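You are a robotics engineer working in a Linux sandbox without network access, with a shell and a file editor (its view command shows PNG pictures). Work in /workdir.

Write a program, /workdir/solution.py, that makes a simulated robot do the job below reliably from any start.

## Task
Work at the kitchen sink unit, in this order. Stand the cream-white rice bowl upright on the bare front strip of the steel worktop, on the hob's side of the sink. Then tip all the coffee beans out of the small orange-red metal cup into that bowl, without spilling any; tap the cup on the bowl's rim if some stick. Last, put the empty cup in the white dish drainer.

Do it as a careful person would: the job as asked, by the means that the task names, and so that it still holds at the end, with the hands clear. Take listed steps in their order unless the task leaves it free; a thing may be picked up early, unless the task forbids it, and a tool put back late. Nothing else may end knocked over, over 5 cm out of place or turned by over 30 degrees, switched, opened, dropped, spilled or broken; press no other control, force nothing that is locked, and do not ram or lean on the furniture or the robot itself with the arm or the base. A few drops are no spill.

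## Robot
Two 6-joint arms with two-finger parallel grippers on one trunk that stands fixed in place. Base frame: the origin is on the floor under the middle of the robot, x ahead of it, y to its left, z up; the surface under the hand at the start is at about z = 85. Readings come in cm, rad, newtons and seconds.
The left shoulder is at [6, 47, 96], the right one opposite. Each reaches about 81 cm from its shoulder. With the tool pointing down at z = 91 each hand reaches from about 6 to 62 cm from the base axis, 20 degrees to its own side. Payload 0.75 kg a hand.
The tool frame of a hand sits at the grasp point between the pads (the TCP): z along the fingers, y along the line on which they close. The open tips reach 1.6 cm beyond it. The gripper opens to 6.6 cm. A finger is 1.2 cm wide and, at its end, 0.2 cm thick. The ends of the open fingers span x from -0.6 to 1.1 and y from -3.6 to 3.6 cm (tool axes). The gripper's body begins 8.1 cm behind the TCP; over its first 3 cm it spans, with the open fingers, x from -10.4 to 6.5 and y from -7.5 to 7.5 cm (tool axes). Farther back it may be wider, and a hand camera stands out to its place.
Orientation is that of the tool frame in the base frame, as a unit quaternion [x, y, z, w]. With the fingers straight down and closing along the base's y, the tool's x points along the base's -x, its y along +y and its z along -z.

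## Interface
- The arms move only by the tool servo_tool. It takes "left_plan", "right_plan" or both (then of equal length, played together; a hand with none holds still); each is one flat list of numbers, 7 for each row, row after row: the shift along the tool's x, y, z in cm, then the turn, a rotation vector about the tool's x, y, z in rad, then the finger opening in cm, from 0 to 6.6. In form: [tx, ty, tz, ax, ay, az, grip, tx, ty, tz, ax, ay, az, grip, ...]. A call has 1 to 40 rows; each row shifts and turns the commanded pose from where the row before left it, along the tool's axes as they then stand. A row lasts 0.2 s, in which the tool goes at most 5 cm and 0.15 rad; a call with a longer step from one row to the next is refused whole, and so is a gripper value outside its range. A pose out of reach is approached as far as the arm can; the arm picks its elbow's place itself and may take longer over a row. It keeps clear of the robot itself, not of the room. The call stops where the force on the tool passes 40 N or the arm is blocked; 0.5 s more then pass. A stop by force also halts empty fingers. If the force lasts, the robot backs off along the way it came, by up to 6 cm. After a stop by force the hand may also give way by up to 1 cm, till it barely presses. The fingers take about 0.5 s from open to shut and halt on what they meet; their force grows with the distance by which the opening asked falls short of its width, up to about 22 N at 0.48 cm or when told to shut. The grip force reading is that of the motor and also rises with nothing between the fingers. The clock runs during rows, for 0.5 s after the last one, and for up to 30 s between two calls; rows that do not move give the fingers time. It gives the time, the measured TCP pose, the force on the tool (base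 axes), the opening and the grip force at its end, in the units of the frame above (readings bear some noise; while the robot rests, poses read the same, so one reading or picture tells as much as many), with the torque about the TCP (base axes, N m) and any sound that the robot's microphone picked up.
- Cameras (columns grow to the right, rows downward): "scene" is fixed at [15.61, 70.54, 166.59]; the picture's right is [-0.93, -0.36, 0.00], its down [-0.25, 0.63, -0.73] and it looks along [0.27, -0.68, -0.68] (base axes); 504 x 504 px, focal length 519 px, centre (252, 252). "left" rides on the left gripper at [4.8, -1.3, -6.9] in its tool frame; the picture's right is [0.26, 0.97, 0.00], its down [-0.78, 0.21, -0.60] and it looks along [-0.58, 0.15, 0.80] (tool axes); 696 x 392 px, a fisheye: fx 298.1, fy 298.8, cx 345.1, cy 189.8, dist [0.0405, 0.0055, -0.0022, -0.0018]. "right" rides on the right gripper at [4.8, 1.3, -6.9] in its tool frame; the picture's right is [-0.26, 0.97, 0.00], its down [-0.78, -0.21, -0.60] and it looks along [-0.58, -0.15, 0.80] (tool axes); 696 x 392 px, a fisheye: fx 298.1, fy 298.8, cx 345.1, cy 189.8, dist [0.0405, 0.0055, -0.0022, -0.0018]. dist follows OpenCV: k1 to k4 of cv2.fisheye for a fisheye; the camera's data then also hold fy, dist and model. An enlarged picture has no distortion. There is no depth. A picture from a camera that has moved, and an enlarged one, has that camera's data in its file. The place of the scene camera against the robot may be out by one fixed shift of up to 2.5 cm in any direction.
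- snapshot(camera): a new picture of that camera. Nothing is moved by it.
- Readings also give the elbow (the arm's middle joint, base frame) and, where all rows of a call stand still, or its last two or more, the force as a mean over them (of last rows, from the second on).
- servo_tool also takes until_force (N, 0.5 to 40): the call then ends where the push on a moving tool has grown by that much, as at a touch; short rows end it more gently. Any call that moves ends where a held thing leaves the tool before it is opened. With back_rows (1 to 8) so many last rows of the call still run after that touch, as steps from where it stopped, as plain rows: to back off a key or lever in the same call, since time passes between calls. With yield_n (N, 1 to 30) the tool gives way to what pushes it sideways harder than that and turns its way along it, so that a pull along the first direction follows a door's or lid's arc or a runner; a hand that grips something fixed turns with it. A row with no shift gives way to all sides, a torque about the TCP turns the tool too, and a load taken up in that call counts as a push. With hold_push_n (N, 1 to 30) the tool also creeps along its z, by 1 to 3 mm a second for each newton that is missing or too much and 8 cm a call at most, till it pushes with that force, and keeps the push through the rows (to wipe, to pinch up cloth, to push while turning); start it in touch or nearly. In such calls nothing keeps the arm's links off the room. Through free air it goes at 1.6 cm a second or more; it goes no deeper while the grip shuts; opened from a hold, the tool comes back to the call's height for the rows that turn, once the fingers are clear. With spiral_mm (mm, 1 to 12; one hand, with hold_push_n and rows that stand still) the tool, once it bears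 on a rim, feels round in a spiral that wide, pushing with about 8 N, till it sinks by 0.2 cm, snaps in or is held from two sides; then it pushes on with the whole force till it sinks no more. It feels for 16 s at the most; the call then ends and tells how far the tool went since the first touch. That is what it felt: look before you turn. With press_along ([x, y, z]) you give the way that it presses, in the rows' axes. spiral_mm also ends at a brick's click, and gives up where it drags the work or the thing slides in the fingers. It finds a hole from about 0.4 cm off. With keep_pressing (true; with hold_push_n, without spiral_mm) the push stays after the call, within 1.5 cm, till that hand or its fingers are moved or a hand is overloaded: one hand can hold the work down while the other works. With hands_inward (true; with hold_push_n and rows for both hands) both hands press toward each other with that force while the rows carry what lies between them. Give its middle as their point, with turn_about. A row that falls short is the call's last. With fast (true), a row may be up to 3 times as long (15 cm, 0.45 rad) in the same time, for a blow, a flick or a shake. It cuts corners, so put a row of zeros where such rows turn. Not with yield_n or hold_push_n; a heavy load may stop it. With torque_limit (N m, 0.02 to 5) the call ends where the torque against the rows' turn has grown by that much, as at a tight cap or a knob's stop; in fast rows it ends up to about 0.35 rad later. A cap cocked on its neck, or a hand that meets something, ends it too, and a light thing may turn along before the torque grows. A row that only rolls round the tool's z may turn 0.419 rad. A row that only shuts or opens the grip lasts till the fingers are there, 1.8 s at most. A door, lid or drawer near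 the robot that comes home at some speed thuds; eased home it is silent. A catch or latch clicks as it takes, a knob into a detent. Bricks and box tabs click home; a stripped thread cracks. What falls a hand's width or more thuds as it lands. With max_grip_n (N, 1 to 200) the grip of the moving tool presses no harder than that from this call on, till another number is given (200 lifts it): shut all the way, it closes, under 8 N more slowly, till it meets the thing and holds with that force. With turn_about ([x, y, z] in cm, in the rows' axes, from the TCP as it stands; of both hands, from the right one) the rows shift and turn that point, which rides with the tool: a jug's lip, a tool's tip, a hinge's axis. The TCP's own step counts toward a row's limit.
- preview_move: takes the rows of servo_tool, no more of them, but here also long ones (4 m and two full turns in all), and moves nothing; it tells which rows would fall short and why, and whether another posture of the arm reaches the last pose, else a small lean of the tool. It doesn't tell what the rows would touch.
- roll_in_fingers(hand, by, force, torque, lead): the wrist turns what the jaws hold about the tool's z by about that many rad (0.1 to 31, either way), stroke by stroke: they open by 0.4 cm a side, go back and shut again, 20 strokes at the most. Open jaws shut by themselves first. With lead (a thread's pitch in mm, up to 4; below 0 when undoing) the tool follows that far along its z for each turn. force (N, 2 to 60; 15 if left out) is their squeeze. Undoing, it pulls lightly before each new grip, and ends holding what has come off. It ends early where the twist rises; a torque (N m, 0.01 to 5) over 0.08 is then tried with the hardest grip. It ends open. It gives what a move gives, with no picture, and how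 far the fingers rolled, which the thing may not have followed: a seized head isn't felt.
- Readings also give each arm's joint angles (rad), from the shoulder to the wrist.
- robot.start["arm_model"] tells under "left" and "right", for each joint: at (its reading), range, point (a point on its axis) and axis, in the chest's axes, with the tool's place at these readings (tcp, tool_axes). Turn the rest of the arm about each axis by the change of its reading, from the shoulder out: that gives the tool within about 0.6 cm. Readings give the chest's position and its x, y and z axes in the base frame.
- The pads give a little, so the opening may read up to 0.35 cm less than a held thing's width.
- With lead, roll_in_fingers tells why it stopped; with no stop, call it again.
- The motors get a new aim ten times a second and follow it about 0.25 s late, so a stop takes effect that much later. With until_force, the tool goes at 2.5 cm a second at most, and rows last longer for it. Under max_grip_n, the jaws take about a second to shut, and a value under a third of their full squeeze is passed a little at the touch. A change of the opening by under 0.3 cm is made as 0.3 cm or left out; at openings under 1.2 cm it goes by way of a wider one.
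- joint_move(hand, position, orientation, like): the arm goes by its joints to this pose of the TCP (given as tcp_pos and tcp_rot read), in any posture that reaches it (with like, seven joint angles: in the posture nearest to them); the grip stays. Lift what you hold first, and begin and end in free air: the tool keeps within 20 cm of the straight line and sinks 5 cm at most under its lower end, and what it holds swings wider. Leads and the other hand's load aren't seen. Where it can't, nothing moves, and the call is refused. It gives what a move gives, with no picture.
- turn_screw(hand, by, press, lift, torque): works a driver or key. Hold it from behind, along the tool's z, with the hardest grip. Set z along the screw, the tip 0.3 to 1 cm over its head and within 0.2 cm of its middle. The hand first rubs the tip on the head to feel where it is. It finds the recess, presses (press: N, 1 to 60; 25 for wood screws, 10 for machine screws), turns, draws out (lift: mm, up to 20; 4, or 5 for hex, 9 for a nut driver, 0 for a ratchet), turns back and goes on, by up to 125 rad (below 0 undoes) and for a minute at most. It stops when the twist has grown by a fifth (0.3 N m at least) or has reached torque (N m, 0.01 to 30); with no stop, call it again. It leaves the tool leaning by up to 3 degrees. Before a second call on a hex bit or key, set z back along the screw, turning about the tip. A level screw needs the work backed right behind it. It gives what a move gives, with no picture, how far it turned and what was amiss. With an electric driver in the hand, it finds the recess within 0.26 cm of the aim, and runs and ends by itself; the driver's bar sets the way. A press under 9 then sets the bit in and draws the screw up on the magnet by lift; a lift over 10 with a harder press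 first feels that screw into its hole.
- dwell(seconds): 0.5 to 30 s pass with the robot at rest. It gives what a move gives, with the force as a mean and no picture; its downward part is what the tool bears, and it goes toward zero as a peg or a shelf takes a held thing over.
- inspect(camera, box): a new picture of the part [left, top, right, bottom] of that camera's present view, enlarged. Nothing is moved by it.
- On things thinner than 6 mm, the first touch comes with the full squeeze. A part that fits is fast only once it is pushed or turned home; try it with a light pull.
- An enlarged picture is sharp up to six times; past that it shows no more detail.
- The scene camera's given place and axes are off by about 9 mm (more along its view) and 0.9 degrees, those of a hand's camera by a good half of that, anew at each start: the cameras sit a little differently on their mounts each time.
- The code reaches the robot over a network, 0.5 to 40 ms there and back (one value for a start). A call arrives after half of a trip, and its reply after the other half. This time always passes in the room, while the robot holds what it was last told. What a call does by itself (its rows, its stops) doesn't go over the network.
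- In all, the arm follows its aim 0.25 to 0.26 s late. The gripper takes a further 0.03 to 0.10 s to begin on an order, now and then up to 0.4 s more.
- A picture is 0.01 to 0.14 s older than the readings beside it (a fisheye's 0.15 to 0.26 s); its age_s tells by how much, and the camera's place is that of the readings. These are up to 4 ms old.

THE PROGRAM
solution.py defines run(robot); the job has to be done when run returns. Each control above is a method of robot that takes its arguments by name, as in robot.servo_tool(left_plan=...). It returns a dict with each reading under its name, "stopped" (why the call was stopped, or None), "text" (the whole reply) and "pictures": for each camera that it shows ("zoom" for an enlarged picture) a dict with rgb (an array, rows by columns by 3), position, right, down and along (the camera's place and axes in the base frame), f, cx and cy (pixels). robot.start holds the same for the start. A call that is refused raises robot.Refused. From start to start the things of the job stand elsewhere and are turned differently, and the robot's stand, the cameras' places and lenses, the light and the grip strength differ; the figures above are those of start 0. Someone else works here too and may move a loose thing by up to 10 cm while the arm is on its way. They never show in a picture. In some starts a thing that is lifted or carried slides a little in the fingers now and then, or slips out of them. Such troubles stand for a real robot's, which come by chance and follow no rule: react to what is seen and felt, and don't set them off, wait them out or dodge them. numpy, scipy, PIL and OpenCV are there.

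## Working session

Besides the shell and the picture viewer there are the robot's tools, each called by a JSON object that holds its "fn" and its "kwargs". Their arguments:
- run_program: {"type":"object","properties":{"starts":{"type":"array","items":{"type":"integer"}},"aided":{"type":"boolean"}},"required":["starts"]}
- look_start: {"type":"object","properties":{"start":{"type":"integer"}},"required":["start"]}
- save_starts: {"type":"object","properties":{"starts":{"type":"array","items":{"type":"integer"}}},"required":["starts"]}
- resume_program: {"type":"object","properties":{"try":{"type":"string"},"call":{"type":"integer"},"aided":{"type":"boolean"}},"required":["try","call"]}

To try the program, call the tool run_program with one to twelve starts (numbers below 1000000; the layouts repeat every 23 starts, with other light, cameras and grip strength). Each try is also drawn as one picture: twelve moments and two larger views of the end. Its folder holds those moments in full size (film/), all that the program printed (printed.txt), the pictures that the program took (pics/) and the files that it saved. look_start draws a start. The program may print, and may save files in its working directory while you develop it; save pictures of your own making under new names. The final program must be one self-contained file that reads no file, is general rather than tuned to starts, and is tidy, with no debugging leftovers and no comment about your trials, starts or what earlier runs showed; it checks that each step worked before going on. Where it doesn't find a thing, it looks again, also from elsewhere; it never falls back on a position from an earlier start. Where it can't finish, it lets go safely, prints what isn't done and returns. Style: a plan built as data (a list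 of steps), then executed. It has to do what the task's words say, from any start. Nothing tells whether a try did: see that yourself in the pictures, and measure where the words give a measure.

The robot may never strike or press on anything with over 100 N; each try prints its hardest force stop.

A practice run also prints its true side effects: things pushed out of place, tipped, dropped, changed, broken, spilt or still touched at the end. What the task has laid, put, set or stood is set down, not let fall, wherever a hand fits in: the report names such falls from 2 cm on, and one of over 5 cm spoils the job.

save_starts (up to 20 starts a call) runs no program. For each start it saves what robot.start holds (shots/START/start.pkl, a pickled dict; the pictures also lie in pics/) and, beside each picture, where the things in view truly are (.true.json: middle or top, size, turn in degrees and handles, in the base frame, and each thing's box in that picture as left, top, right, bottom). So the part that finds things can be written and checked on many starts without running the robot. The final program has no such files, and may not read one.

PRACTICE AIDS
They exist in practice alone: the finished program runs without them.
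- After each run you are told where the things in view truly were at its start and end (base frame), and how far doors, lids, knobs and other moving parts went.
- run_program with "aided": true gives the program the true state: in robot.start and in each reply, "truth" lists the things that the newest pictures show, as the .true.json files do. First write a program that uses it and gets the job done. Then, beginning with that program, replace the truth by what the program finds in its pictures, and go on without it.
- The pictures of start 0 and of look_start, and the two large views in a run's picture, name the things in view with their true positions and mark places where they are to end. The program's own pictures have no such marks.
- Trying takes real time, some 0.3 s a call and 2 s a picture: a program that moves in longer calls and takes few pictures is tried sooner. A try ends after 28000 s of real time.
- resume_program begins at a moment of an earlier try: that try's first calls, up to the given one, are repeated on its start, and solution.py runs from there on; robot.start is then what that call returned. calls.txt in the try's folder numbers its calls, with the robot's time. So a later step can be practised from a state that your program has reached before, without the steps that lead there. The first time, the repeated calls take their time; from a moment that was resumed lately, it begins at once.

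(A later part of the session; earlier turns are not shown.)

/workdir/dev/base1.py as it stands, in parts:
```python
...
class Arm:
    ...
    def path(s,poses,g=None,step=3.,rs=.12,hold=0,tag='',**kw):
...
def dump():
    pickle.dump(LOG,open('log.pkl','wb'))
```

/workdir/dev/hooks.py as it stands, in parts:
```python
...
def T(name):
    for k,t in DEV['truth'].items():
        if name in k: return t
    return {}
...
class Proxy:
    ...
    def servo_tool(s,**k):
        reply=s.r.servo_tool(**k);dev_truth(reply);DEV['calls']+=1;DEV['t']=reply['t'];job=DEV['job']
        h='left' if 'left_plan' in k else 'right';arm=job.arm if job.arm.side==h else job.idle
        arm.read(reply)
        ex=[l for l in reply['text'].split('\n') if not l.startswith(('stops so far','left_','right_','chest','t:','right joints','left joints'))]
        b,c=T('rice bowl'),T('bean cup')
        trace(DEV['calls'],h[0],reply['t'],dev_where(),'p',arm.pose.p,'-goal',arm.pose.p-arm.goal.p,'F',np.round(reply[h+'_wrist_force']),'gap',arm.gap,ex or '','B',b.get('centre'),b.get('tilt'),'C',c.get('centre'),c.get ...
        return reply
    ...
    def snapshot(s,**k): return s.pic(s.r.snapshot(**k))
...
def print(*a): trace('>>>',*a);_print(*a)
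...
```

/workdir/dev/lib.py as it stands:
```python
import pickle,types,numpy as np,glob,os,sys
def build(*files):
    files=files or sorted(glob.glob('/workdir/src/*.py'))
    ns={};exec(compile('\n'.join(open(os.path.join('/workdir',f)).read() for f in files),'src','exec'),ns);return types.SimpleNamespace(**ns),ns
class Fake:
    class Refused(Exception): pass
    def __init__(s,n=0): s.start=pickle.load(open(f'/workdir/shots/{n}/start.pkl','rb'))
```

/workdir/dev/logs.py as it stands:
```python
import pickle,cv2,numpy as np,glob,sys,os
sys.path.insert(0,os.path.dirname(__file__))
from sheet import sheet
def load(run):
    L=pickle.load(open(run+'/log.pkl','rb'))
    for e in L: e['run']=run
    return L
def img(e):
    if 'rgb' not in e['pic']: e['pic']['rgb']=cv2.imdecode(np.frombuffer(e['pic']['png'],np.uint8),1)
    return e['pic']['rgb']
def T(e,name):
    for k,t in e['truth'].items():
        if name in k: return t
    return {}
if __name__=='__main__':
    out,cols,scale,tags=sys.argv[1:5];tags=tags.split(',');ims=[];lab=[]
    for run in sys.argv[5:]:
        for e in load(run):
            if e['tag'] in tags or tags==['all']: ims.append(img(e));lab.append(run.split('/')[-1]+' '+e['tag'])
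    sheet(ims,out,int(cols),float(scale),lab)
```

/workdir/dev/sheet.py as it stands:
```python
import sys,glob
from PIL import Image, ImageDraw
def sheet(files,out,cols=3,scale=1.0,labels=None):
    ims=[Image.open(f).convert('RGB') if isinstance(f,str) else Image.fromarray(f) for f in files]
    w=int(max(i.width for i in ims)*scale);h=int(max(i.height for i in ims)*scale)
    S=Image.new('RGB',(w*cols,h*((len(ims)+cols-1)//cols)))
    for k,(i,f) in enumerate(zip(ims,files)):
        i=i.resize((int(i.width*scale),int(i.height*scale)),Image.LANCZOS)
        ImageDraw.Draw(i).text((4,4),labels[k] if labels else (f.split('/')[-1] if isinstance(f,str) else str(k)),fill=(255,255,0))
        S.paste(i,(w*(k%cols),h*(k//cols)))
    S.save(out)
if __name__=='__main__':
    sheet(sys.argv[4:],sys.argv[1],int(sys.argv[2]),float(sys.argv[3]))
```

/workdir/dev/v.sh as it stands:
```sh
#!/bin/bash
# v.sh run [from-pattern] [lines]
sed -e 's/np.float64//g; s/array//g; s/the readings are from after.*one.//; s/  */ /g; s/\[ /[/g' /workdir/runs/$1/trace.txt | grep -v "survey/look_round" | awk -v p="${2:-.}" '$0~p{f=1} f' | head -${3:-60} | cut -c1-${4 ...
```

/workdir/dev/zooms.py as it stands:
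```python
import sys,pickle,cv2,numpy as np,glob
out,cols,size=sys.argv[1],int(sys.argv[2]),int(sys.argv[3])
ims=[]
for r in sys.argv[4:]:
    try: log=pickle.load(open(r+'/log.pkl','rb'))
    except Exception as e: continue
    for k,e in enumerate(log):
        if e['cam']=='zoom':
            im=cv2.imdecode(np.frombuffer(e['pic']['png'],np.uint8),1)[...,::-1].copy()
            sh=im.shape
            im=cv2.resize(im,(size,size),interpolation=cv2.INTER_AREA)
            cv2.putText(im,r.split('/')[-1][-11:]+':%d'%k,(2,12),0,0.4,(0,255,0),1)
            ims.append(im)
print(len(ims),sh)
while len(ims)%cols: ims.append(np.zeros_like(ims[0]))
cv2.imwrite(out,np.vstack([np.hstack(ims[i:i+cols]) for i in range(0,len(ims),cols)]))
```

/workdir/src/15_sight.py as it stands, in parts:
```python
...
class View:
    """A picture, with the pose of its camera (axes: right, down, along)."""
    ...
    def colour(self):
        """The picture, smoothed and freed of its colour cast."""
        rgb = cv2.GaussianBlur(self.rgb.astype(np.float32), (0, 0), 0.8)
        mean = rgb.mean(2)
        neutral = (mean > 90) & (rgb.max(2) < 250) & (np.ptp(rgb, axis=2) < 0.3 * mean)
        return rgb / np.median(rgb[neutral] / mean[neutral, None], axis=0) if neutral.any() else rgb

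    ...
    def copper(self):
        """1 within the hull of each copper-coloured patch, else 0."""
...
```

```bash
cd /workdir && for r in 2 7 20; do echo == $r; dev/v.sh 015_start$r "pour/tap" 22 190; done; python3 dev/zooms.py /tmp/z.png 5 256 runs/015*
```

```text
== 2
310 r 436.0 pour/tap/check_grip p [31.81 -37.91 94.81] -goal [0.02 -0.09 -0.08] F [-2. -7. 2.] gap 5.17 B [32.6, -37.9, 88.0] 0 C [33.2, -38.9, 95.2] 128
311 PIC 58 pour/tap/check_grip
 fit [31.14 -36.9 93.63] tilt 129 shift [-0. -0. -0.01] support [0.9]
 HELD [-1.41 -0.09 -0.8 ] lean 56
312 r 437.4 pour/tap/track p [32.4 -38.98 95.45] -goal [-0.28 -0.07 -0.46] F [-1. 3. -8.] gap 5.17 B [32.6, -37.9, 88.0] 0 C [33.8, -40.0, 95.7] 119
313 r 438.8 pour/tap/track p [34.32 -40.55 95.35] -goal [0.14 0.2 0.35] F [4. 7. 1.] gap 5.17 B [32.6, -37.9, 88.0] 0 C [35.7, -41.7, 95.6] 118
314 r 439.5 pour/tap/track p [34.33 -40.63 94.69] -goal [0.15 0.12 0.44] F [1. 4. 6.] gap 5.17 B [32.6, -37.9, 88.0] 0 C [35.7, -41.8, 94.9] 118
315 r 440.4 pour/tap/settle p [34.16 -40.81 94.25] -goal [-0.02 -0.05 0. ] F [0. 1. 6.] gap 5.17 B [32.6, -37.9, 88.0] 0 C [35.6, -41.9, 94.5] 118
316 r 441.3 pour/tap p [34.22 -40.81 92.58] -goal [0.04 -0.06 -1.67] F [1. 3. 6.] gap 5.15 B [32.9, -38.3, 88.3] 10 C [35.6, -41.9, 92.9] 118
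317 r 442.2 pour/tap p [34.03 -40.99 94. ] -goal [-0.15 -0.23 -0.25] F [-4. -1. 2.] gap 5.17 B [32.6, -37.9, 88.0] 0 C [35.4, -42.1, 94.3] 118
318 r 443.4 pour/tap p [34.26 -40.81 92.45] -goal [0.08 -0.05 -1.8 ] F [-0. 0. 5.] gap 5.17 B [33.0, -38.4, 88.3] 11 C [35.7, -41.9, 92.7] 118
319 r 444.3 pour/tap p [34. -41.01 94.07] -goal [-0.18 -0.26 -0.18] F [-3. -3. 4.] gap 5.17 B [32.6, -37.9, 88.0] 0 C [35.4, -42.1, 94.3] 118
320 r 445.2 pour/tap p [34.2 -40.82 92.34] -goal [0.02 -0.07 -1.91] F [1. 2. 6.] gap 5.17 B [33.0, -38.4, 88.4] 12 C [35.6, -42.0, 92.6] 118
321 r 446.1 pour/tap p [34.05 -40.95 94.03] -goal [-0.13 -0.2 -0.22] F [-2. -2. 3.] gap 5.17 B [33.0, -38.4, 88.4] 12 C [35.4, -42.1, 94.3] 118
322 r 447.0 pour/tap/track p [34.09 -40.84 94.99] -goal [-0.09 -0.09 -0.76] F [-0. -2. -10.] gap 5.17 B [33.0, -38.4, 88.4] 12 C [35.5, -42.0, 95.2] 118
323 r 455.6 pour/move p [29.42 -38.6 97.93] -goal [-2.41 -1.05 0.29] F [7. 3. 1.] gap 5.17 B [33.0, -38.4, 88.4] 12 C [30.0, -39.4, 97.2] 43
324 r 458.4 pour/move p [31.77 -37.35 97.84] -goal [-0.06 0.2 0.21] F [1. -2. 1.] gap 5.17 B [33.0, -38.4, 88.4] 12 C [32.8, -37.9, 97.0] 1
325 r 460.4 beans_in_cup/travel/move p [31.71 -37.47 102.5 ] -goal [-0.12 0.08 -0.5 ] F [2. -0. -9.] gap 5.17 B [33.0, -38.4, 88.4] 12 C [32.7, -38.1, 101.6] 1
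326 r 463.3 beans_in_cup/travel/move p [30.11 -10.35 101.93] -goal [-0.17 -0.25 0.12] F [-2. -15. -1.] gap 5.17 B [33.0, -38.4, 88.4] 12 C [31.5, -11.4, 101.4] 47
327 l 466.6 beans_in_cup/travel/move p [31.51 8.23 116.5 ] -goal [-0.08 0.27 -0.43] F [-9. 9. -5.] gap 6.6 B [33.0, -38.4, 88.4] 12 C [31.5, -11.3, 101.3] 46
328 l 467.6 beans_in_cup p [31.52 8.21 116.53] -goal [-0.07 0.25 -0.4 ] F [-8. 9. -5.] gap 6.6 B [33.0, -38.4, 88.4] 12 C [31.5, -11.3, 101.3] 46
329 PIC 59 beans_in_cup
== 7
307 r 422.7 pour/tap/check_grip p [32.54 -33.48 95.08] -goal [-0.11 0.02 -0.03] F [3. 1. 5.] gap 5.18 B [32.6, -33.3, 88.0] 0 C [33.3, -33.8, 95.6] 127
308 PIC 58 pour/tap/check_grip
 fit [31.4 -32.66 93.86] tilt 130 shift [0.01 0. 0.01] support [0.95]
 HELD [-1.67 -0.08 -0.79] lean 64
309 r 424.1 pour/tap/track p [33.36 -34.58 95.24] -goal [-0.37 -0.31 -0.83] F [-2. 0. -10.] gap 5.18 B [32.6, -33.3, 88.0] 0 C [34.2, -34.9, 95.7] 119
310 r 425.4 pour/tap/track p [35.68 -35.56 95.43] -goal [-0. 0.09 0.36] F [-6. -4. 2.] gap 5.18 B [32.6, -33.3, 88.0] 0 C [36.5, -35.9, 95.9] 118
311 r 426.1 pour/tap/track p [35.96 -35.33 94.77] -goal [0.28 0.32 0.46] F [-0. 4. 6.] gap 5.18 B [32.6, -33.3, 88.0] 0 C [36.8, -35.7, 95.2] 119
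312 r 427.0 pour/tap/settle p [35.78 -35.57 94.42] -goal [0.1 0.07 0.1 ] F [1. 4. 6.] gap 5.18 B [32.6, -33.3, 88.0] 0 C [36.6, -35.9, 94.9] 119
313 r 427.9 pour/tap/settle p [35.74 -35.61 94.27] -goal [0.06 0.03 -0.04] F [0. 3. 7.] gap 5.18 B [32.6, -33.3, 88.0] 0 C [36.6, -36.0, 94.7] 119
314 r 428.9 pour/tap p [35.77 -35.64 92.83] -goal [0.09 0.01 -1.49] F [1. 4. 7.] gap 5.18 B [32.8, -33.4, 88.1] 4 C [36.6, -36.0, 93.3] 119
315 r 429.8 pour/tap p [35.7 -35.92 93.92] -goal [0.02 -0.28 -0.4 ] F [-4. -1. 4.] gap 5.18 B [32.8, -33.3, 88.0] 0 C [36.6, -36.3, 94.4] 119
316 r 430.7 pour/tap p [35.88 -35.72 92.44] -goal [0.2 -0.07 -1.87] F [2. 4. 6.] gap 5.18 B [33.1, -33.6, 88.2] 8 C [36.7, -36.1, 92.9] 119
317 r 431.6 pour/tap p [35.69 -35.95 93.88] -goal [0.01 -0.31 -0.44] F [-3. -3. 2.] gap 5.18 B [32.8, -33.2, 88.0] 0 C [36.5, -36.3, 94.3] 119
318 r 432.5 pour/tap p [35.88 -35.76 92.33] -goal [0.2 -0.11 -1.98] F [1. 4. 6.] gap 5.18 B [33.1, -33.6, 88.3] 8 C [36.7, -36.1, 92.8] 119
319 r 433.4 pour/tap p [35.49 -36.08 93.81] -goal [-0.19 -0.44 -0.51] F [1. 2. -0.] gap 5.18 B [32.9, -33.2, 88.0] 0 C [36.3, -36.4, 94.3] 119
320 r 434.3 pour/tap/track p [35.5 -35.7 94.97] -goal [-0.18 -0.05 -0.85] F [1. -4. -12.] gap 5.18 B [32.9, -33.2, 88.0] 0 C [36.3, -36.0, 95.4] 118
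321 r 442.8 pour/move p [30.38 -34.9 97.58] -goal [-2.13 -1.89 -0.08] F [10. 8. 0.] gap 5.18 B [32.9, -33.2, 88.0] 0 C [30.5, -35.1, 97.2] 42
322 r 445.9 pour/move p [32.63 -32.89 97.73] -goal [0.12 0.12 0.06] F [2. 0. 4.] gap 5.18 B [32.9, -33.2, 88.0] 0 C [33.1, -32.8, 97.2] 5
323 r 447.9 beans_in_cup/travel/move p [32.59 -33.06 102.32] -goal [0.08 -0.06 -0.68] F [2. -2. -10.] gap 5.18 B [32.9, -33.2, 88.0] 0 C [33.0, -33.0, 101.8] 4
324 r 450.8 beans_in_cup/travel/move p [30.82 -10.68 101.75] -goal [0.03 -0.34 0.01] F [-2. -15. -0.] gap 5.18 B [32.9, -33.2, 88.0] 0 C [31.3, -11.1, 101.5] 47
325 l 454.1 beans_in_cup/travel/move p [31.82 8.08 116.68] -goal [-0. 0.11 -0.33] F [-10. 10. -6.] gap 6.6 B [32.9, -33.2, 88.0] 0 C [31.3, -11.0, 101.5] 47
326 l 455.0 beans_in_cup p [31.82 8.06 116.71] -goal [-0. 0.09 -0.3 ] F [-10. 10. -5.] gap 6.6 B [32.9, -33.2, 88.0] 0 C [31.3, -11.0, 101.5] 47
== 20
304 r 431.4 pour/tap/check_grip p [32.97 -40.33 96.23] -goal [-0.13 -0.12 -0.02] F [-1. -4. 3.] gap 4.41 B [30.5, -38.3, 88.0] 0 C [32.5, -39.5, 95.3] 129
305 PIC 58 pour/tap/check_grip
 fit [30.9 -36.77 93.91] tilt 128 shift [-0.02 0.03 0.03] support [0.79]
 HELD [-3.8 0.04 -2.78] lean 63
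306 r 432.9 pour/tap/track p [33.66 -41.51 96.19] -goal [-0.21 -0.02 -0.61] F [4. 6. -6.] gap 4.41 B [30.5, -38.3, 88.0] 0 C [33.1, -40.7, 95.5] 121
307 r 434.2 pour/tap/track p [35.25 -43.47 95.97] -goal [0.13 0.12 0.13] F [6. 8. -1.] gap 4.41 B [30.5, -38.3, 88.0] 0 C [34.7, -42.6, 95.3] 121
308 r 434.9 pour/tap/track p [35.17 -43.56 95.59] -goal [0.05 0.02 0.5 ] F [2. 2. 6.] gap 4.41 B [30.5, -38.3, 88.0] 0 C [34.6, -42.7, 94.9] 120
309 r 435.8 pour/tap/settle p [35.19 -43.65 95.22] -goal [0.07 -0.07 0.14] F [1. 3. 8.] gap 4.41 B [30.5, -38.3, 88.0] 0 C [34.6, -42.8, 94.5] 121
310 r 436.7 pour/tap/settle p [35.2 -43.66 95.2 ] -goal [0.08 -0.07 0.12] F [1. 1. 8.] gap 4.41 B [30.5, -38.3, 88.0] 0 C [34.6, -42.8, 94.5] 121
311 r 437.6 pour/tap/settle p [35.28 -43.66 95.14] -goal [0.16 -0.07 0.05] F [3. -1. 9.] gap 4.41 B [30.5, -38.3, 88.0] 1 C [34.7, -42.8, 94.5] 121
312 r 438.5 pour/tap/settle p [35.25 -43.64 95.14] -goal [0.13 -0.05 0.06] F [6. -1. 10.] gap 4.41 B [30.5, -38.3, 88.0] 0 C [34.6, -42.8, 94.5] 121
313 r 439.5 pour/tap p [35.41 -43.35 95.01] -goal [0.29 0.24 -0.07] F [-3. -2. 40.] gap 4.41 B [30.4, -38.1, 88.1] 3 C [34.8, -42.5, 94.4] 122
314 r 440.4 pour/tap p [34.91 -43.53 94.89] -goal [-0.21 0.06 -0.19] F [0. 0. 8.] gap 4.41 B [30.0, -37.9, 88.0] 0 C [34.3, -42.7, 94.2] 121
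315 r 441.3 pour/tap p [35.41 -43.18 94.5 ] -goal [0.29 0.4 -0.58] F [-5. -2. 40.] gap 4.41 B [29.9, -37.6, 88.0] 2 C [34.7, -42.4, 93.9] 121
316 r 442.2 pour/tap p [34.78 -43.57 94.59] -goal [-0.34 0.02 -0.49] F [-1. 2. 1.] gap 4.41 B [29.7, -37.7, 88.0] 0 C [34.2, -42.7, 93.9] 120
317 r 443.1 pour/tap p [34.92 -43.46 92.83] -goal [-0.2 0.12 -2.25] F [1. 2. 6.] gap 4.41 B [28.5, -36.9, 88.7] 24 C [34.3, -42.6, 92.2] 120
318 r 444.0 pour/tap p [34.74 -43.56 94.47] -goal [-0.38 0.03 -0.62] F [2. -1. 0.] gap 4.41 B [28.5, -38.2, 88.0] 2 C [34.2, -42.7, 93.8] 120
319 r 444.9 pour/tap/track p [34.91 -43.58 95.67] -goal [-0.21 0. -0.91] F [-1. 1. -11.] gap 4.41 B [28.5, -38.2, 88.0] 0 C [34.3, -42.7, 95.0] 120
320 r 453.4 pour/move p [27.48 -39.34 95.63] -goal [-4.47 -0.96 0.97] F [2. -2. 3.] gap 4.41 B [28.5, -38.2, 88.0] 0 C [29.2, -39.6, 97.3] 50
321 r 456.9 pour/move p [31.72 -38.45 94.61] -goal [-0.23 -0.07 -0.05] F [-7. -8. 2.] gap 4.41 B [28.5, -38.2, 88.0] 0 C [32.0, -38.9, 96.6] 2
322 r 459.2 beans_in_cup/travel/move p [31.74 -38.44 102.2 ] -goal [-0.21 -0.06 -0.8 ] F [2. -1. -9.] gap 4.41 B [28.5, -38.2, 88.0] 0 C [32.1, -38.8, 104.2] 1
323 r 462.7 beans_in_cup/travel/move p [31.81 -12.22 99.99] -goal [0.05 -0.17 0.39] F [1. 2. 4.] gap 4.41 B [28.5, -38.2, 88.0] 0 C [32.2, -11.9, 101.5] 43
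15 (696, 696, 3)
```

View /tmp/z.png

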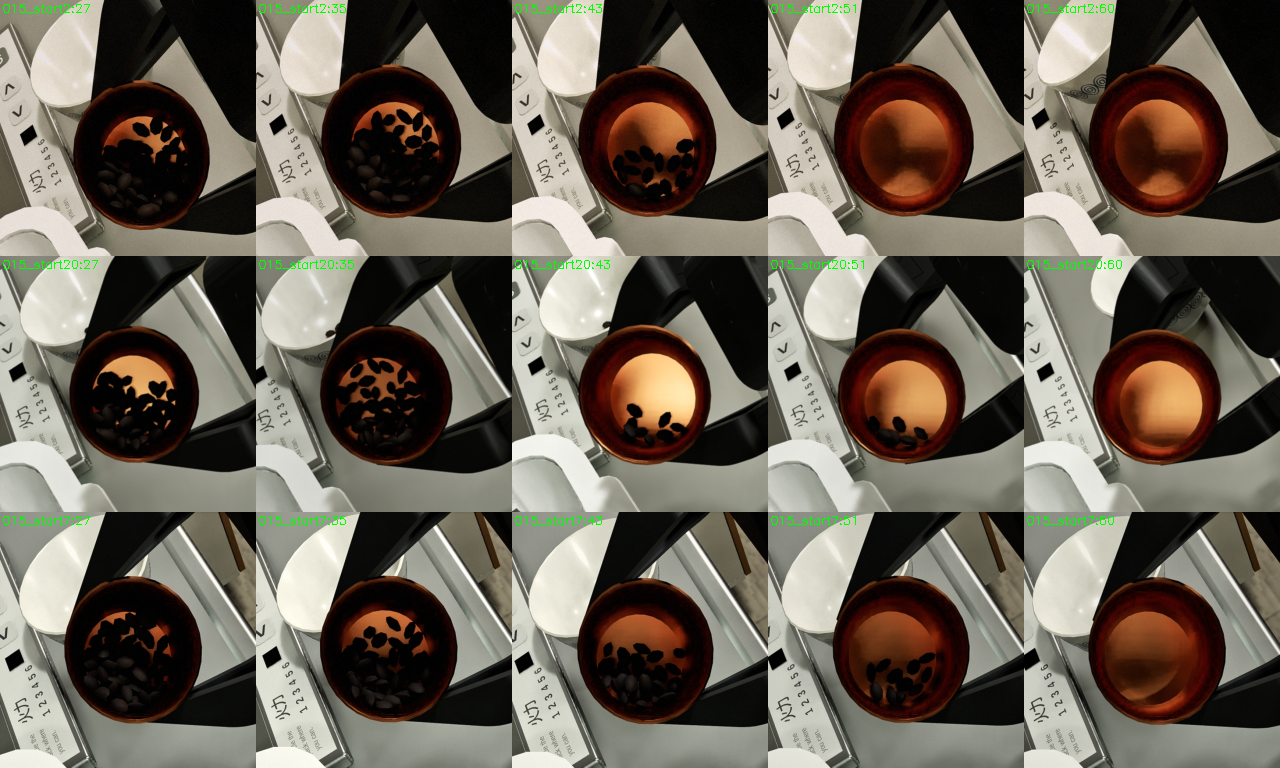

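```bash
cd /workdir && grep -nE "HELD|STAGE" runs/015_start20/trace.txt | sed 's/  */ /g' | tr '\n' ';' | sed 's/HELD//g' | cut -c1-1500; echo; dev/v.sh 015_start20 "pour/aim" 400 200 | awk '{b=$0; sub(/.* B \[/,"",b); sub(/ C .*/,"",b); if ($0~/ B \[/ && b!=last) {print prev; print; last=b}; prev=$0}' | head -24; python3 dev/logs.py /tmp/s.png 3 0.6 pour/tap/check_grip runs/015_start{2,7,20}
```

```text
135:  [-1.61 0.01 -0.73] lean 61;147:  [-1.64 -0.05 -0.72] lean 60;153:  [-1.6 -0.14 -0.67] lean 62;163:  [-1.75 -0.12 -1.18] lean 61;172:  [-1.72 -0.14 -1.17] lean 60;179:  [-1.73 -0.08 -1.19] lean 60;186: STAGE 97;205:  [-1.72 -0.17 -1.11] lean 64;211:  [-1.71 -0.18 -1.09] lean 63;221:  [-1.73 -0.15 -1.19] lean 60;230:  [-1.79 -0.15 -1.23] lean 61;237:  [-1.8 -0.09 -1.29] lean 61;244: STAGE 103;263:  [-2.3 -0.14 -1.89] lean 60;269:  [-2.68 -0.09 -2.07] lean 62;279:  [-2.65 -0.06 -2.25] lean 59;288:  [-2.67 0.01 -2.13] lean 60;295:  [-2.65 -0.01 -2.2 ] lean 60;302: STAGE 108;321:  [-3.83 0.01 -2.77] lean 63;327:  [-3.83 0.01 -2.77] lean 63;337:  [-3.8 0.02 -2.79] lean 63;346:  [-3.82 0.05 -2.76] lean 63;353:  [-3.84 0.04 -2.73] lean 63;360: STAGE 113;379:  [-3.83 0.02 -2.79] lean 63;385:  [-3.83 0.02 -2.79] lean 63;395:  [-3.82 0.03 -2.77] lean 63;404:  [-3.82 0.03 -2.77] lean 63;413:  [-3.81 0.04 -2.74] lean 63;423:  [-3.8 0.04 -2.78] lean 63;450:  [-3.77 0.03 -2.8 ] lean 62;460:  [-3.74 0. -2.75] lean 63;


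99 r 143.5 pour/aim_at_bowl/move p [26.28 -16.23 98.27] -goal [-0.06 -0.1 -1.23] F [1. -1. -9.] gap 5.37 B [33.0, -38.4, 88.0] 0 C [27.4, -17.3, 97.5] 5
237 r 342.0 pour/track p [28.67 -39.9 93.47] -goal [-0.03 -0.05 -0.04] F [8. 11. -1.] gap 4.41 B [33.0, -38.4, 88.0] 0 C [30.2, -40.0, 95.2] 47
238 r 343.3 pour/track p [28.67 -41.02 93.29] -goal [-0.35 -0.19 -0.26] F [0. 4. -9.] gap 4.41 B [32.7, -38.4, 88.0] 1 C [30.2, -40.8, 94.7] 59
238 r 343.3 pour/track p [28.67 -41.02 93.29] -goal [-0.35 -0.19 -0.26] F [0. 4. -9.] gap 4.41 B [32.7, -38.4, 88.0] 1 C [30.2, -40.8, 94.7] 59
239 r 344.6 pour/track p [29.51 -41.74 93.42] -goal [-0.21 -0.04 -0.09] F [-2. 1. -7.] gap 4.41 B [32.0, -38.4, 88.0] 0 C [30.9, -41.2, 94.7] 67
280 r 405.4 pour/track p [27.63 -40.22 93.32] -goal [-0.05 -0.07 -0.05] F [8. 9. -2.] gap 4.41 B [32.0, -38.4, 88.0] 0 C [29.4, -40.1, 94.8] 58
281 r 406.8 pour/track p [27.98 -41.33 93.06] -goal [-0.23 -0.21 -0.27] F [1. 2. -8.] gap 4.41 B [31.1, -38.3, 88.1] 3 C [29.6, -40.9, 94.3] 67
 HELD [-3.82 0.03 -2.77] lean 63
284 r 409.1 pour/track p [29.04 -42.13 93.36] -goal [-0.19 -0.11 0.02] F [-4. 0. -5.] gap 4.41 B [30.5, -38.3, 88.0] 0 C [30.4, -41.4, 94.4] 72
310 r 436.7 pour/tap/settle p [35.2 -43.66 95.2 ] -goal [0.08 -0.07 0.12] F [1. 1. 8.] gap 4.41 B [30.5, -38.3, 88.0] 0 C [34.6, -42.8, 94.5] 121
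311 r 437.6 pour/tap/settle p [35.28 -43.66 95.14] -goal [0.16 -0.07 0.05] F [3. -1. 9.] gap 4.41 B [30.5, -38.3, 88.0] 1 C [34.7, -42.8, 94.5] 121
311 r 437.6 pour/tap/settle p [35.28 -43.66 95.14] -goal [0.16 -0.07 0.05] F [3. -1. 9.] gap 4.41 B [30.5, -38.3, 88.0] 1 C [34.7, -42.8, 94.5] 121
312 r 438.5 pour/tap/settle p [35.25 -43.64 95.14] -goal [0.13 -0.05 0.06] F [6. -1. 10.] gap 4.41 B [30.5, -38.3, 88.0] 0 C [34.6, -42.8, 94.5] 121
312 r 438.5 pour/tap/settle p [35.25 -43.64 95.14] -goal [0.13 -0.05 0.06] F [6. -1. 10.] gap 4.41 B [30.5, -38.3, 88.0] 0 C [34.6, -42.8, 94.5] 121
313 r 439.5 pour/tap p [35.41 -43.35 95.01] -goal [0.29 0.24 -0.07] F [-3. -2. 40.] gap 4.41 B [30.4, -38.1, 88.1] 3 C [34.8, -42.5, 94.4] 122
313 r 439.5 pour/tap p [35.41 -43.35 95.01] -goal [0.29 0.24 -0.07] F [-3. -2. 40.] gap 4.41 B [30.4, -38.1, 88.1] 3 C [34.8, -42.5, 94.4] 122
314 r 440.4 pour/tap p [34.91 -43.53 94.89] -goal [-0.21 0.06 -0.19] F [0. 0. 8.] gap 4.41 B [30.0, -37.9, 88.0] 0 C [34.3, -42.7, 94.2] 121
314 r 440.4 pour/tap p [34.91 -43.53 94.89] -goal [-0.21 0.06 -0.19] F [0. 0. 8.] gap 4.41 B [30.0, -37.9, 88.0] 0 C [34.3, -42.7, 94.2] 121
315 r 441.3 pour/tap p [35.41 -43.18 94.5 ] -goal [0.29 0.4 -0.58] F [-5. -2. 40.] gap 4.41 B [29.9, -37.6, 88.0] 2 C [34.7, -42.4, 93.9] 121
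315 r 441.3 pour/tap p [35.41 -43.18 94.5 ] -goal [0.29 0.4 -0.58] F [-5. -2. 40.] gap 4.41 B [29.9, -37.6, 88.0] 2 C [34.7, -42.4, 93.9] 121
316 r 442.2 pour/tap p [34.78 -43.57 94.59] -goal [-0.34 0.02 -0.49] F [-1. 2. 1.] gap 4.41 B [29.7, -37.7, 88.0] 0 C [34.2, -42.7, 93.9] 120
316 r 442.2 pour/tap p [34.78 -43.57 94.59] -goal [-0.34 0.02 -0.49] F [-1. 2. 1.] gap 4.41 B [29.7, -37.7, 88.0] 0 C [34.2, -42.7, 93.9] 120
317 r 443.1 pour/tap p [34.92 -43.46 92.83] -goal [-0.2 0.12 -2.25] F [1. 2. 6.] gap 4.41 B [28.5, -36.9, 88.7] 24 C [34.3, -42.6, 92.2] 120
```

View /tmp/s.png

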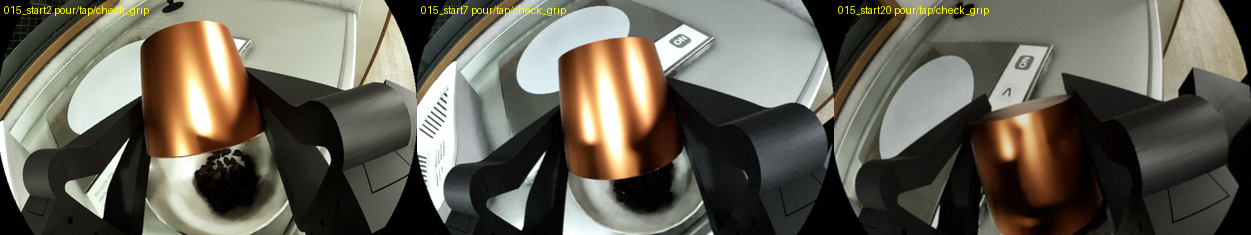

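```bash
cd /workdir && sed -n 86,94p runs/015_start13/calls.txt | cut -c1-250; cat > solution.py <<'EOF'
import numpy as np
from scipy.spatial.transform import Rotation
def show(r):
    t={x['name']:x for x in r['truth']}
    print(r['t'],r['left_tcp_pos'],r['left_finger_gap'],r['left_grasp_force'],r['left_wrist_force'],[(n[-7:],t[n]['centre'],t[n]['tilt']) for n in t if 'bowl' in n or 'drainer' in n])
def run(robot):
    r=robot.start;show(r)
    R=Rotation.from_quat(r['left_tcp_rot']).as_matrix()
    d=R.T@np.array([-1.1,-1.3,9.7])/10
    for k in range(10):
        r=robot.servo_tool(left_plan=[*map(float,d),0,0,0,0]);show(r)
    for k in range(6):
        r=robot.dwell(seconds=3);show(r)
    robot.snapshot(camera='left')
EOF
```

```text
86 142.0 s servo_tool
87 142.9 s servo_tool
88 143.9 s servo_tool
89 145.4 s servo_tool
90 147.2 s servo_tool
91 149.6 s servo_tool
92 150.7 s servo_tool
93 154.1 s servo_tool
94 155.2 s servo_tool
```

{"fn": "resume_program", "kwargs": {"try": "015_start13", "call": 90, "aided": true}}

```text
start 13: the program ran to its end; ended at 176 s after 17 calls; force stops 0; side effects: none; picture: runs/016_start13/film.png
truly, at the start (base frame, cm): rice bowl middle [51.0, 17.9, 89.0], turned 0.0 degrees; steel worktop top [32.0, -13.0, 85.0], turned 0.0 degrees; coffee bean cup middle [27.2, 19.8, 87.7], turned 137.0 degrees; dish drainer middle [54.7, 17.7, 90.1], turned 8.0 degrees; kitchen light switch middle [21.3, -63.3, 122.3], turned to 5.0 degrees (shut -5.0, open 5.0); induction hob power button middle [41.7, -27.2, 86.6], slid to -0.0 (shut 0.0, open 0.2); induction hob higher button middle [41.7, -22.2, 86.6], slid to -0.0 (shut 0.0, open 0.2); induction hob lower button middle [41.7, -18.2, 86.6], slid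 to -0.0 (shut 0.0, open 0.2); drip tub middle [54.7, 17.7, 89.6], turned 8.0 degrees
truly, at the end (base frame, cm): rice bowl middle [45.6, 12.1, 88.9], turned 37.0 degrees; steel worktop top [32.0, -13.0, 85.0], turned 0.0 degrees; coffee bean cup middle [27.2, 19.8, 87.7], turned 137.0 degrees; dish drainer middle [54.6, 17.6, 90.1], turned 8.0 degrees; drip tub middle [54.7, 17.7, 89.6], turned 8.0 degrees; kitchen light switch middle [21.3, -63.3, 122.3], turned to 5.0 degrees (shut -5.0, open 5.0); induction hob lower button middle [41.7, -18.2, 86.6], slid to -0.0 (shut 0.0, open 0.2); dish soap cap middle [75.6, 36.2, 106.6], turned -45.0 degrees; dish soap bottle middle [75.6, 36.2, 96.1], turned -45.0 degrees; induction hob power button middle [41.7, -27.2, 86.6], slid to -0.0 (shut 0.0, open 0.2); kitchen tap spout middle [58.8, 49.3, 97.7], turned to 0.0 degrees (shut -35.0, open 35.0); induction hob higher button middle [41.7, -22.2, 86.6], slid to -0.0 (shut 0.0, open 0.2)
truly, parts that move: kitchen light switch turns from -5 (shut) to 5 (open) degrees: 5 at the start, 5 to 5 on the way, 5 at the end; induction hob power button slides from 0 (shut) to 2 (open) mm: -0 at the start, -0 to -0 on the way, -0 at the end; induction hob higher button slides from 0 (shut) to 2 (open) mm: -0 at the start, -0 to -0 on the way, -0 at the end; induction hob lower button slides from 0 (shut) to 2 (open) mm: -0 at the start, -0 to -0 on the way, -0 at the end; kitchen tap spout turns from -35 (shut) to 35 (open) degrees: 0 at the start, 0 to 0 on the way, 0 at the end; kitchen tap lever turns from 0 (shut) to 25 (open) degrees: -0 at the start, -0 to -0 on the way, -0 at the end; window crescent latch turns from 0 (shut) to 170 (open) degrees: -0 at the start,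 -0 to -0 on the way, -0 at the end; kitchen tap heat collar turns from -40 (shut) to 40 (open) degrees: -0 at the start, -0 to -0 on the way, -0 at the end
147.2 [46.77, 15.09, 92.86] 0.26 32.0 [-9.4, 9.2, -7.2] [('ce bowl', [50.1, 18.8, 91.1], 3), ('drainer', [54.7, 17.7, 90.1], 1)]
148.0 [46.65, 14.95, 93.54] 0.26 31.8 [-6.7, 7.4, -7.3] [('ce bowl', [49.9, 18.6, 91.8], 3), ('drainer', [54.7, 17.7, 90.1], 1)]
148.7 [46.55, 14.81, 94.32] 0.26 31.5 [-5.4, 6.5, -8.8] [('ce bowl', [49.7, 18.6, 92.5], 2), ('drainer', [54.7, 17.7, 90.1], 1)]
149.4 [46.46, 14.71, 95.07] 0.23 31.9 [-3.6, 4.0, -8.2] [('ce bowl', [49.5, 18.5, 93.2], 2), ('drainer', [54.7, 17.7, 90.1], 1)]
150.2 [46.38, 14.52, 95.97] 1.12 0.0 [-2.1, 3.7, -6.9] [('ce bowl', [48.0, 17.0, 89.9], 35), ('drainer', [54.7, 17.7, 90.1], 1)]
150.9 [46.22, 14.39, 96.81] 0.23 32.2 [-2.0, 2.9, -7.7] [('ce bowl', [49.7, 18.4, 92.6], 5), ('drainer', [54.7, 17.7, 90.1], 1)]
151.7 [46.18, 14.27, 97.84] 0.23 32.7 [-3.0, 4.0, -9.6] [('ce bowl', [49.7, 18.3, 93.6], 5), ('drainer', [54.7, 17.7, 90.1], 1)]
152.4 [46.04, 14.17, 98.83] 0.0 24.7 [-1.4, 2.7, -6.9] [('ce bowl', [47.3, 15.0, 89.8], 45), ('drainer', [54.7, 17.7, 90.1], 1)]
153.4 [46.05, 14.08, 99.09] 0.0 24.6 [5.0, -4.8, 2.8] [('ce bowl', [45.6, 12.1, 88.9], 1), ('drainer', [54.6, 17.6, 90.1], 1)]
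154.2 [45.96, 14.15, 99.78] 0.0 24.4 [-10.4, 12.1, -6.9] [('ce bowl', [45.6, 12.1, 88.9], 1), ('drainer', [54.6, 17.6, 90.1], 1)]
154.9 [45.78, 14.01, 101.0] 0.0 24.9 [-12.7, 14.0, -8.0] [('ce bowl', [45.6, 12.1, 88.9], 1), ('drainer', [54.6, 17.6, 90.1], 1)]
158.4 [45.79, 13.93, 101.12] 0.0 25.4 [-9.1, 10.6, -6.2] [('ce bowl', [45.6, 12.1, 88.9], 1), ('drainer', [54.6, 17.6, 90.1], 1)]
162.0 [45.79, 13.9, 101.15] 0.0 24.8 [-7.7, 8.5, -4.4] [('ce bowl', [45.6, 12.1, 88.9], 1), ('drainer', [54.6, 17.6, 90.1], 1)]
165.5 [45.79, 13.88, 101.2] 0.0 24.7 [-5.6, 7.0, -2.7] [('ce bowl', [45.6, 12.1, 88.9], 1), ('drainer', [54.6, 17.6, 90.1], 1)]
169.0 [45.79, 13.87, 101.2] 0.0 24.8 [-4.7, 5.8, -1.2] [('ce bowl', [45.6, 12.1, 88.9], 1), ('drainer', [54.6, 17.6, 90.1], 1)]
172.6 [45.79, 13.85, 101.2] 0.0 25.0 [-3.7, 3.6, -1.0] [('ce bowl', [45.6, 12.1, 88.9], 1), ('drainer', [54.6, 17.6, 90.1], 1)]
176.1 [45.79, 13.85, 101.2] 0.0 24.7 [-3.3, 3.0, -1.4] [('ce bowl', [45.6, 12.1, 88.9], 1), ('drainer', [54.6, 17.6, 90.1], 1)]
```

```bash
cd /workdir && cat > dev/b1.py <<'EOF'
import sys;sys.path.insert(0,'dev')
from logs import *
from lib import *
S,ns=build()
Z=[]
for r in sorted(glob.glob('runs/01[3-9]*')+glob.glob('runs/0[2-9]*')):
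    if not os.path.exists(r+'/log.pkl'): continue
    for k,e in enumerate(load(r)):
        if e['cam']=='zoom':
            img(e);Z.append((r[5:]+':%d'%k,e['pic']))
pickle.dump(Z,open('/tmp/zooms.pkl','wb'))
rows=[]
for n,p in [Z[i] for i in (0,1,7,10,13,19,24)]:
    v=S.View(p);c=cv2.GaussianBlur(v.colour,(0,0),2)
    R,G,B=c[...,0],c[...,1],c[...,2]
    t=lambda a:cv2.applyColorMap(np.clip(a,0,255).astype(np.uint8),cv2.COLORMAP_TURBO)
    ims=[(255*(p['rgb'][...,::-1]/255)**0.5).astype(np.uint8),t((G-B)*10),t(255*(G+1)/(R+3)),t((R-G)*4),t(G*5)]
    rows.append(np.vstack([cv2.resize(i[120:-120,120:-120],(200,200),interpolation=cv2.INTER_AREA) for i in ims]))
cv2.imwrite('/tmp/b.png',np.hstack(rows))
EOF
python3 dev/b1.py
```

```text
(no output)
```

View /tmp/b.png

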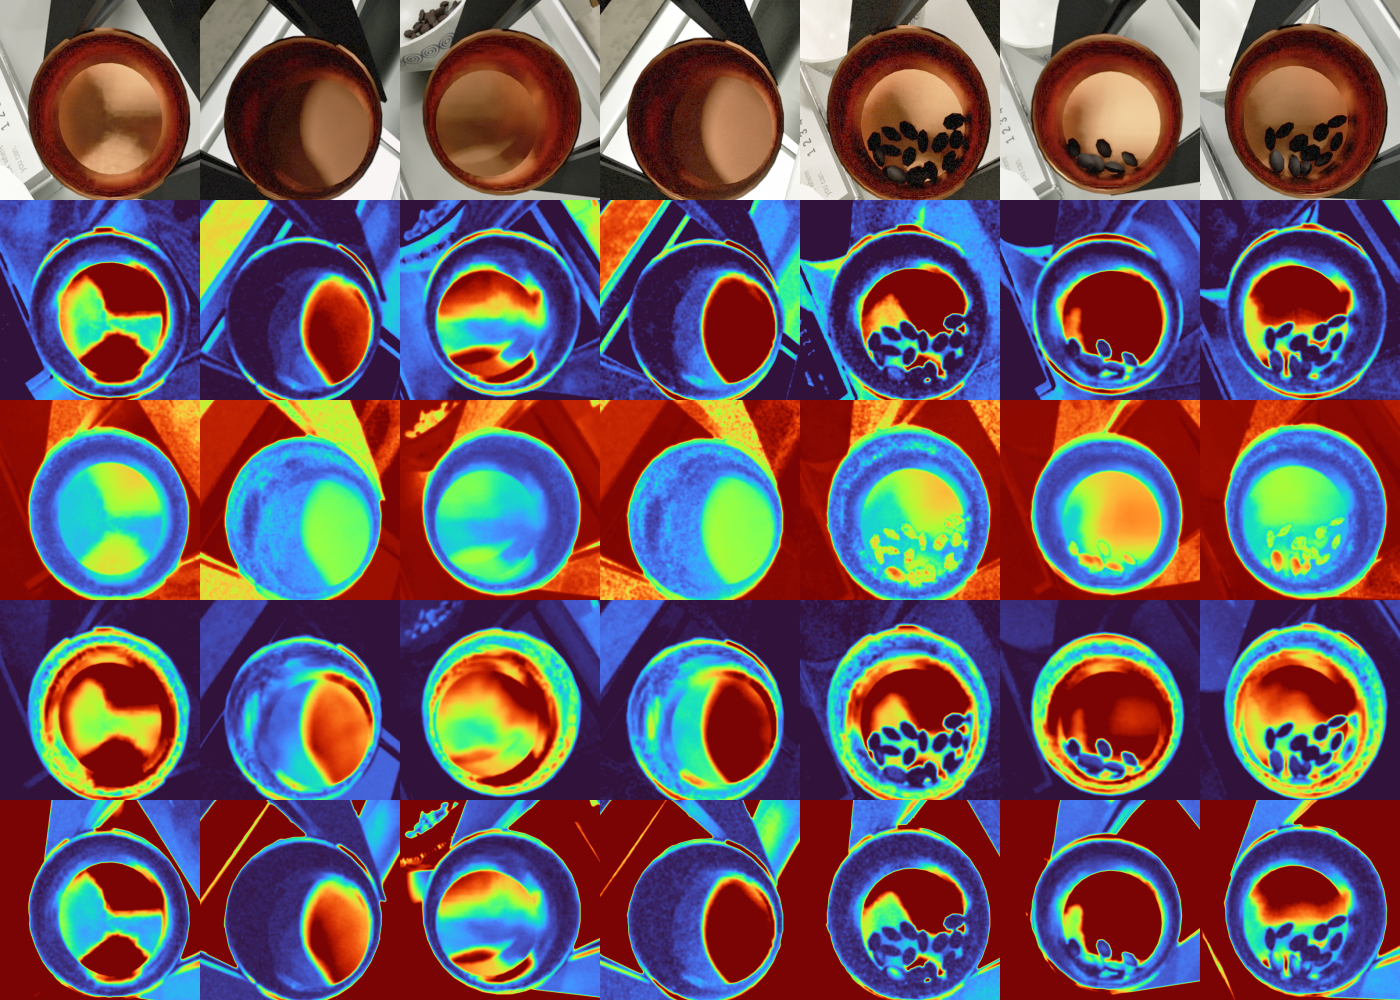

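```bash
cd /workdir && cat > dev/b2.py <<'EOF'
import sys;sys.path.insert(0,'dev')
from logs import *
from lib import *
S,ns=build()
Z=pickle.load(open('/tmp/zooms.pkl','rb'))
ims=[]
for n,p in Z:
    v=S.View(p);cm=len(v.rgb)/(3.6*2.92)
    count,labels=cv2.connectedComponents(v.copper.astype(np.uint8))
    mouth=labels==np.argmax(np.bincount(labels.ravel())[1:])+1
    inside=S.ndimage.distance_transform_edt(mouth)>0.35*cm
    R,G=(cv2.GaussianBlur(v.colour[...,k],(0,0),0.05*cm) for k in (0,1))
    red=R-G
    around=S.ndimage.maximum_filter(red,int(0.6*cm))
    out=[]
    for m in (red<5, red<0.15*around, (red<10)&(G+1>0.45*(R+3)), (red<0.2*around)&(G+1>0.4*(R+3)),(red<0.2*around)&(red<0.55*R)):
        m=m&inside;out.append(m.sum()/cm**2)
    print(n,'mouth %.1f'%(mouth.sum()/cm**2),np.round(out,2))
EOF
python3 dev/b2.py
```

```text
013_start25:26 mouth 26.2 [0. 0. 0. 0. 0.]
013_start36:45 mouth 24.8 [1.78 0.48 0.   0.   0.  ]
013_start38:26 mouth 26.0 [0. 0. 0. 0. 0.]
014_start25:27 mouth 26.2 [0. 0. 0. 0. 0.]
014_start34:27 mouth 24.4 [0. 0. 0. 0. 0.]
014_start35:27 mouth 25.4 [0. 0. 0. 0. 0.]
014_start37:27 mouth 23.1 [0. 0. 0. 0. 0.]
014_start39:27 mouth 24.5 [0. 0. 0. 0. 0.]
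014_start40:27 mouth 24.3 [0. 0. 0. 0. 0.]
014_start41:27 mouth 27.3 [0. 0. 0. 0. 0.]
014_start59:40 mouth 24.5 [0.05 0.22 0.   0.   0.  ]
015_start2:27 mouth 26.8 [13.97 12.3  11.53 10.41 10.54]
015_start2:35 mouth 28.2 [13.94 12.43 11.04 10.14 10.24]
015_start2:43 mouth 27.5 [3.04 3.69 2.08 2.52 2.45]
015_start2:51 mouth 28.1 [0. 0. 0. 0. 0.]
015_start2:60 mouth 27.9 [0. 0. 0. 0. 0.]
015_start20:27 mouth 23.2 [10.45  9.95  6.67  6.58  6.95]
015_start20:35 mouth 24.4 [10.81 10.34  5.13  6.11  6.36]
015_start20:43 mouth 24.4 [0.84 1.25 0.85 1.11 1.09]
015_start20:51 mouth 22.6 [0.74 1.05 0.76 0.9  0.88]
015_start20:60 mouth 22.9 [0. 0. 0. 0. 0.]
015_start7:27 mouth 26.6 [15.27 12.21  9.86  8.93  9.45]
015_start7:35 mouth 26.4 [12.34 10.34  7.28  6.43  6.67]
015_start7:43 mouth 26.1 [6.54 6.03 4.21 3.63 3.62]
015_start7:51 mouth 26.5 [1.72 2.05 1.16 1.47 1.44]
015_start7:60 mouth 26.6 [0. 0. 0. 0. 0.]
```

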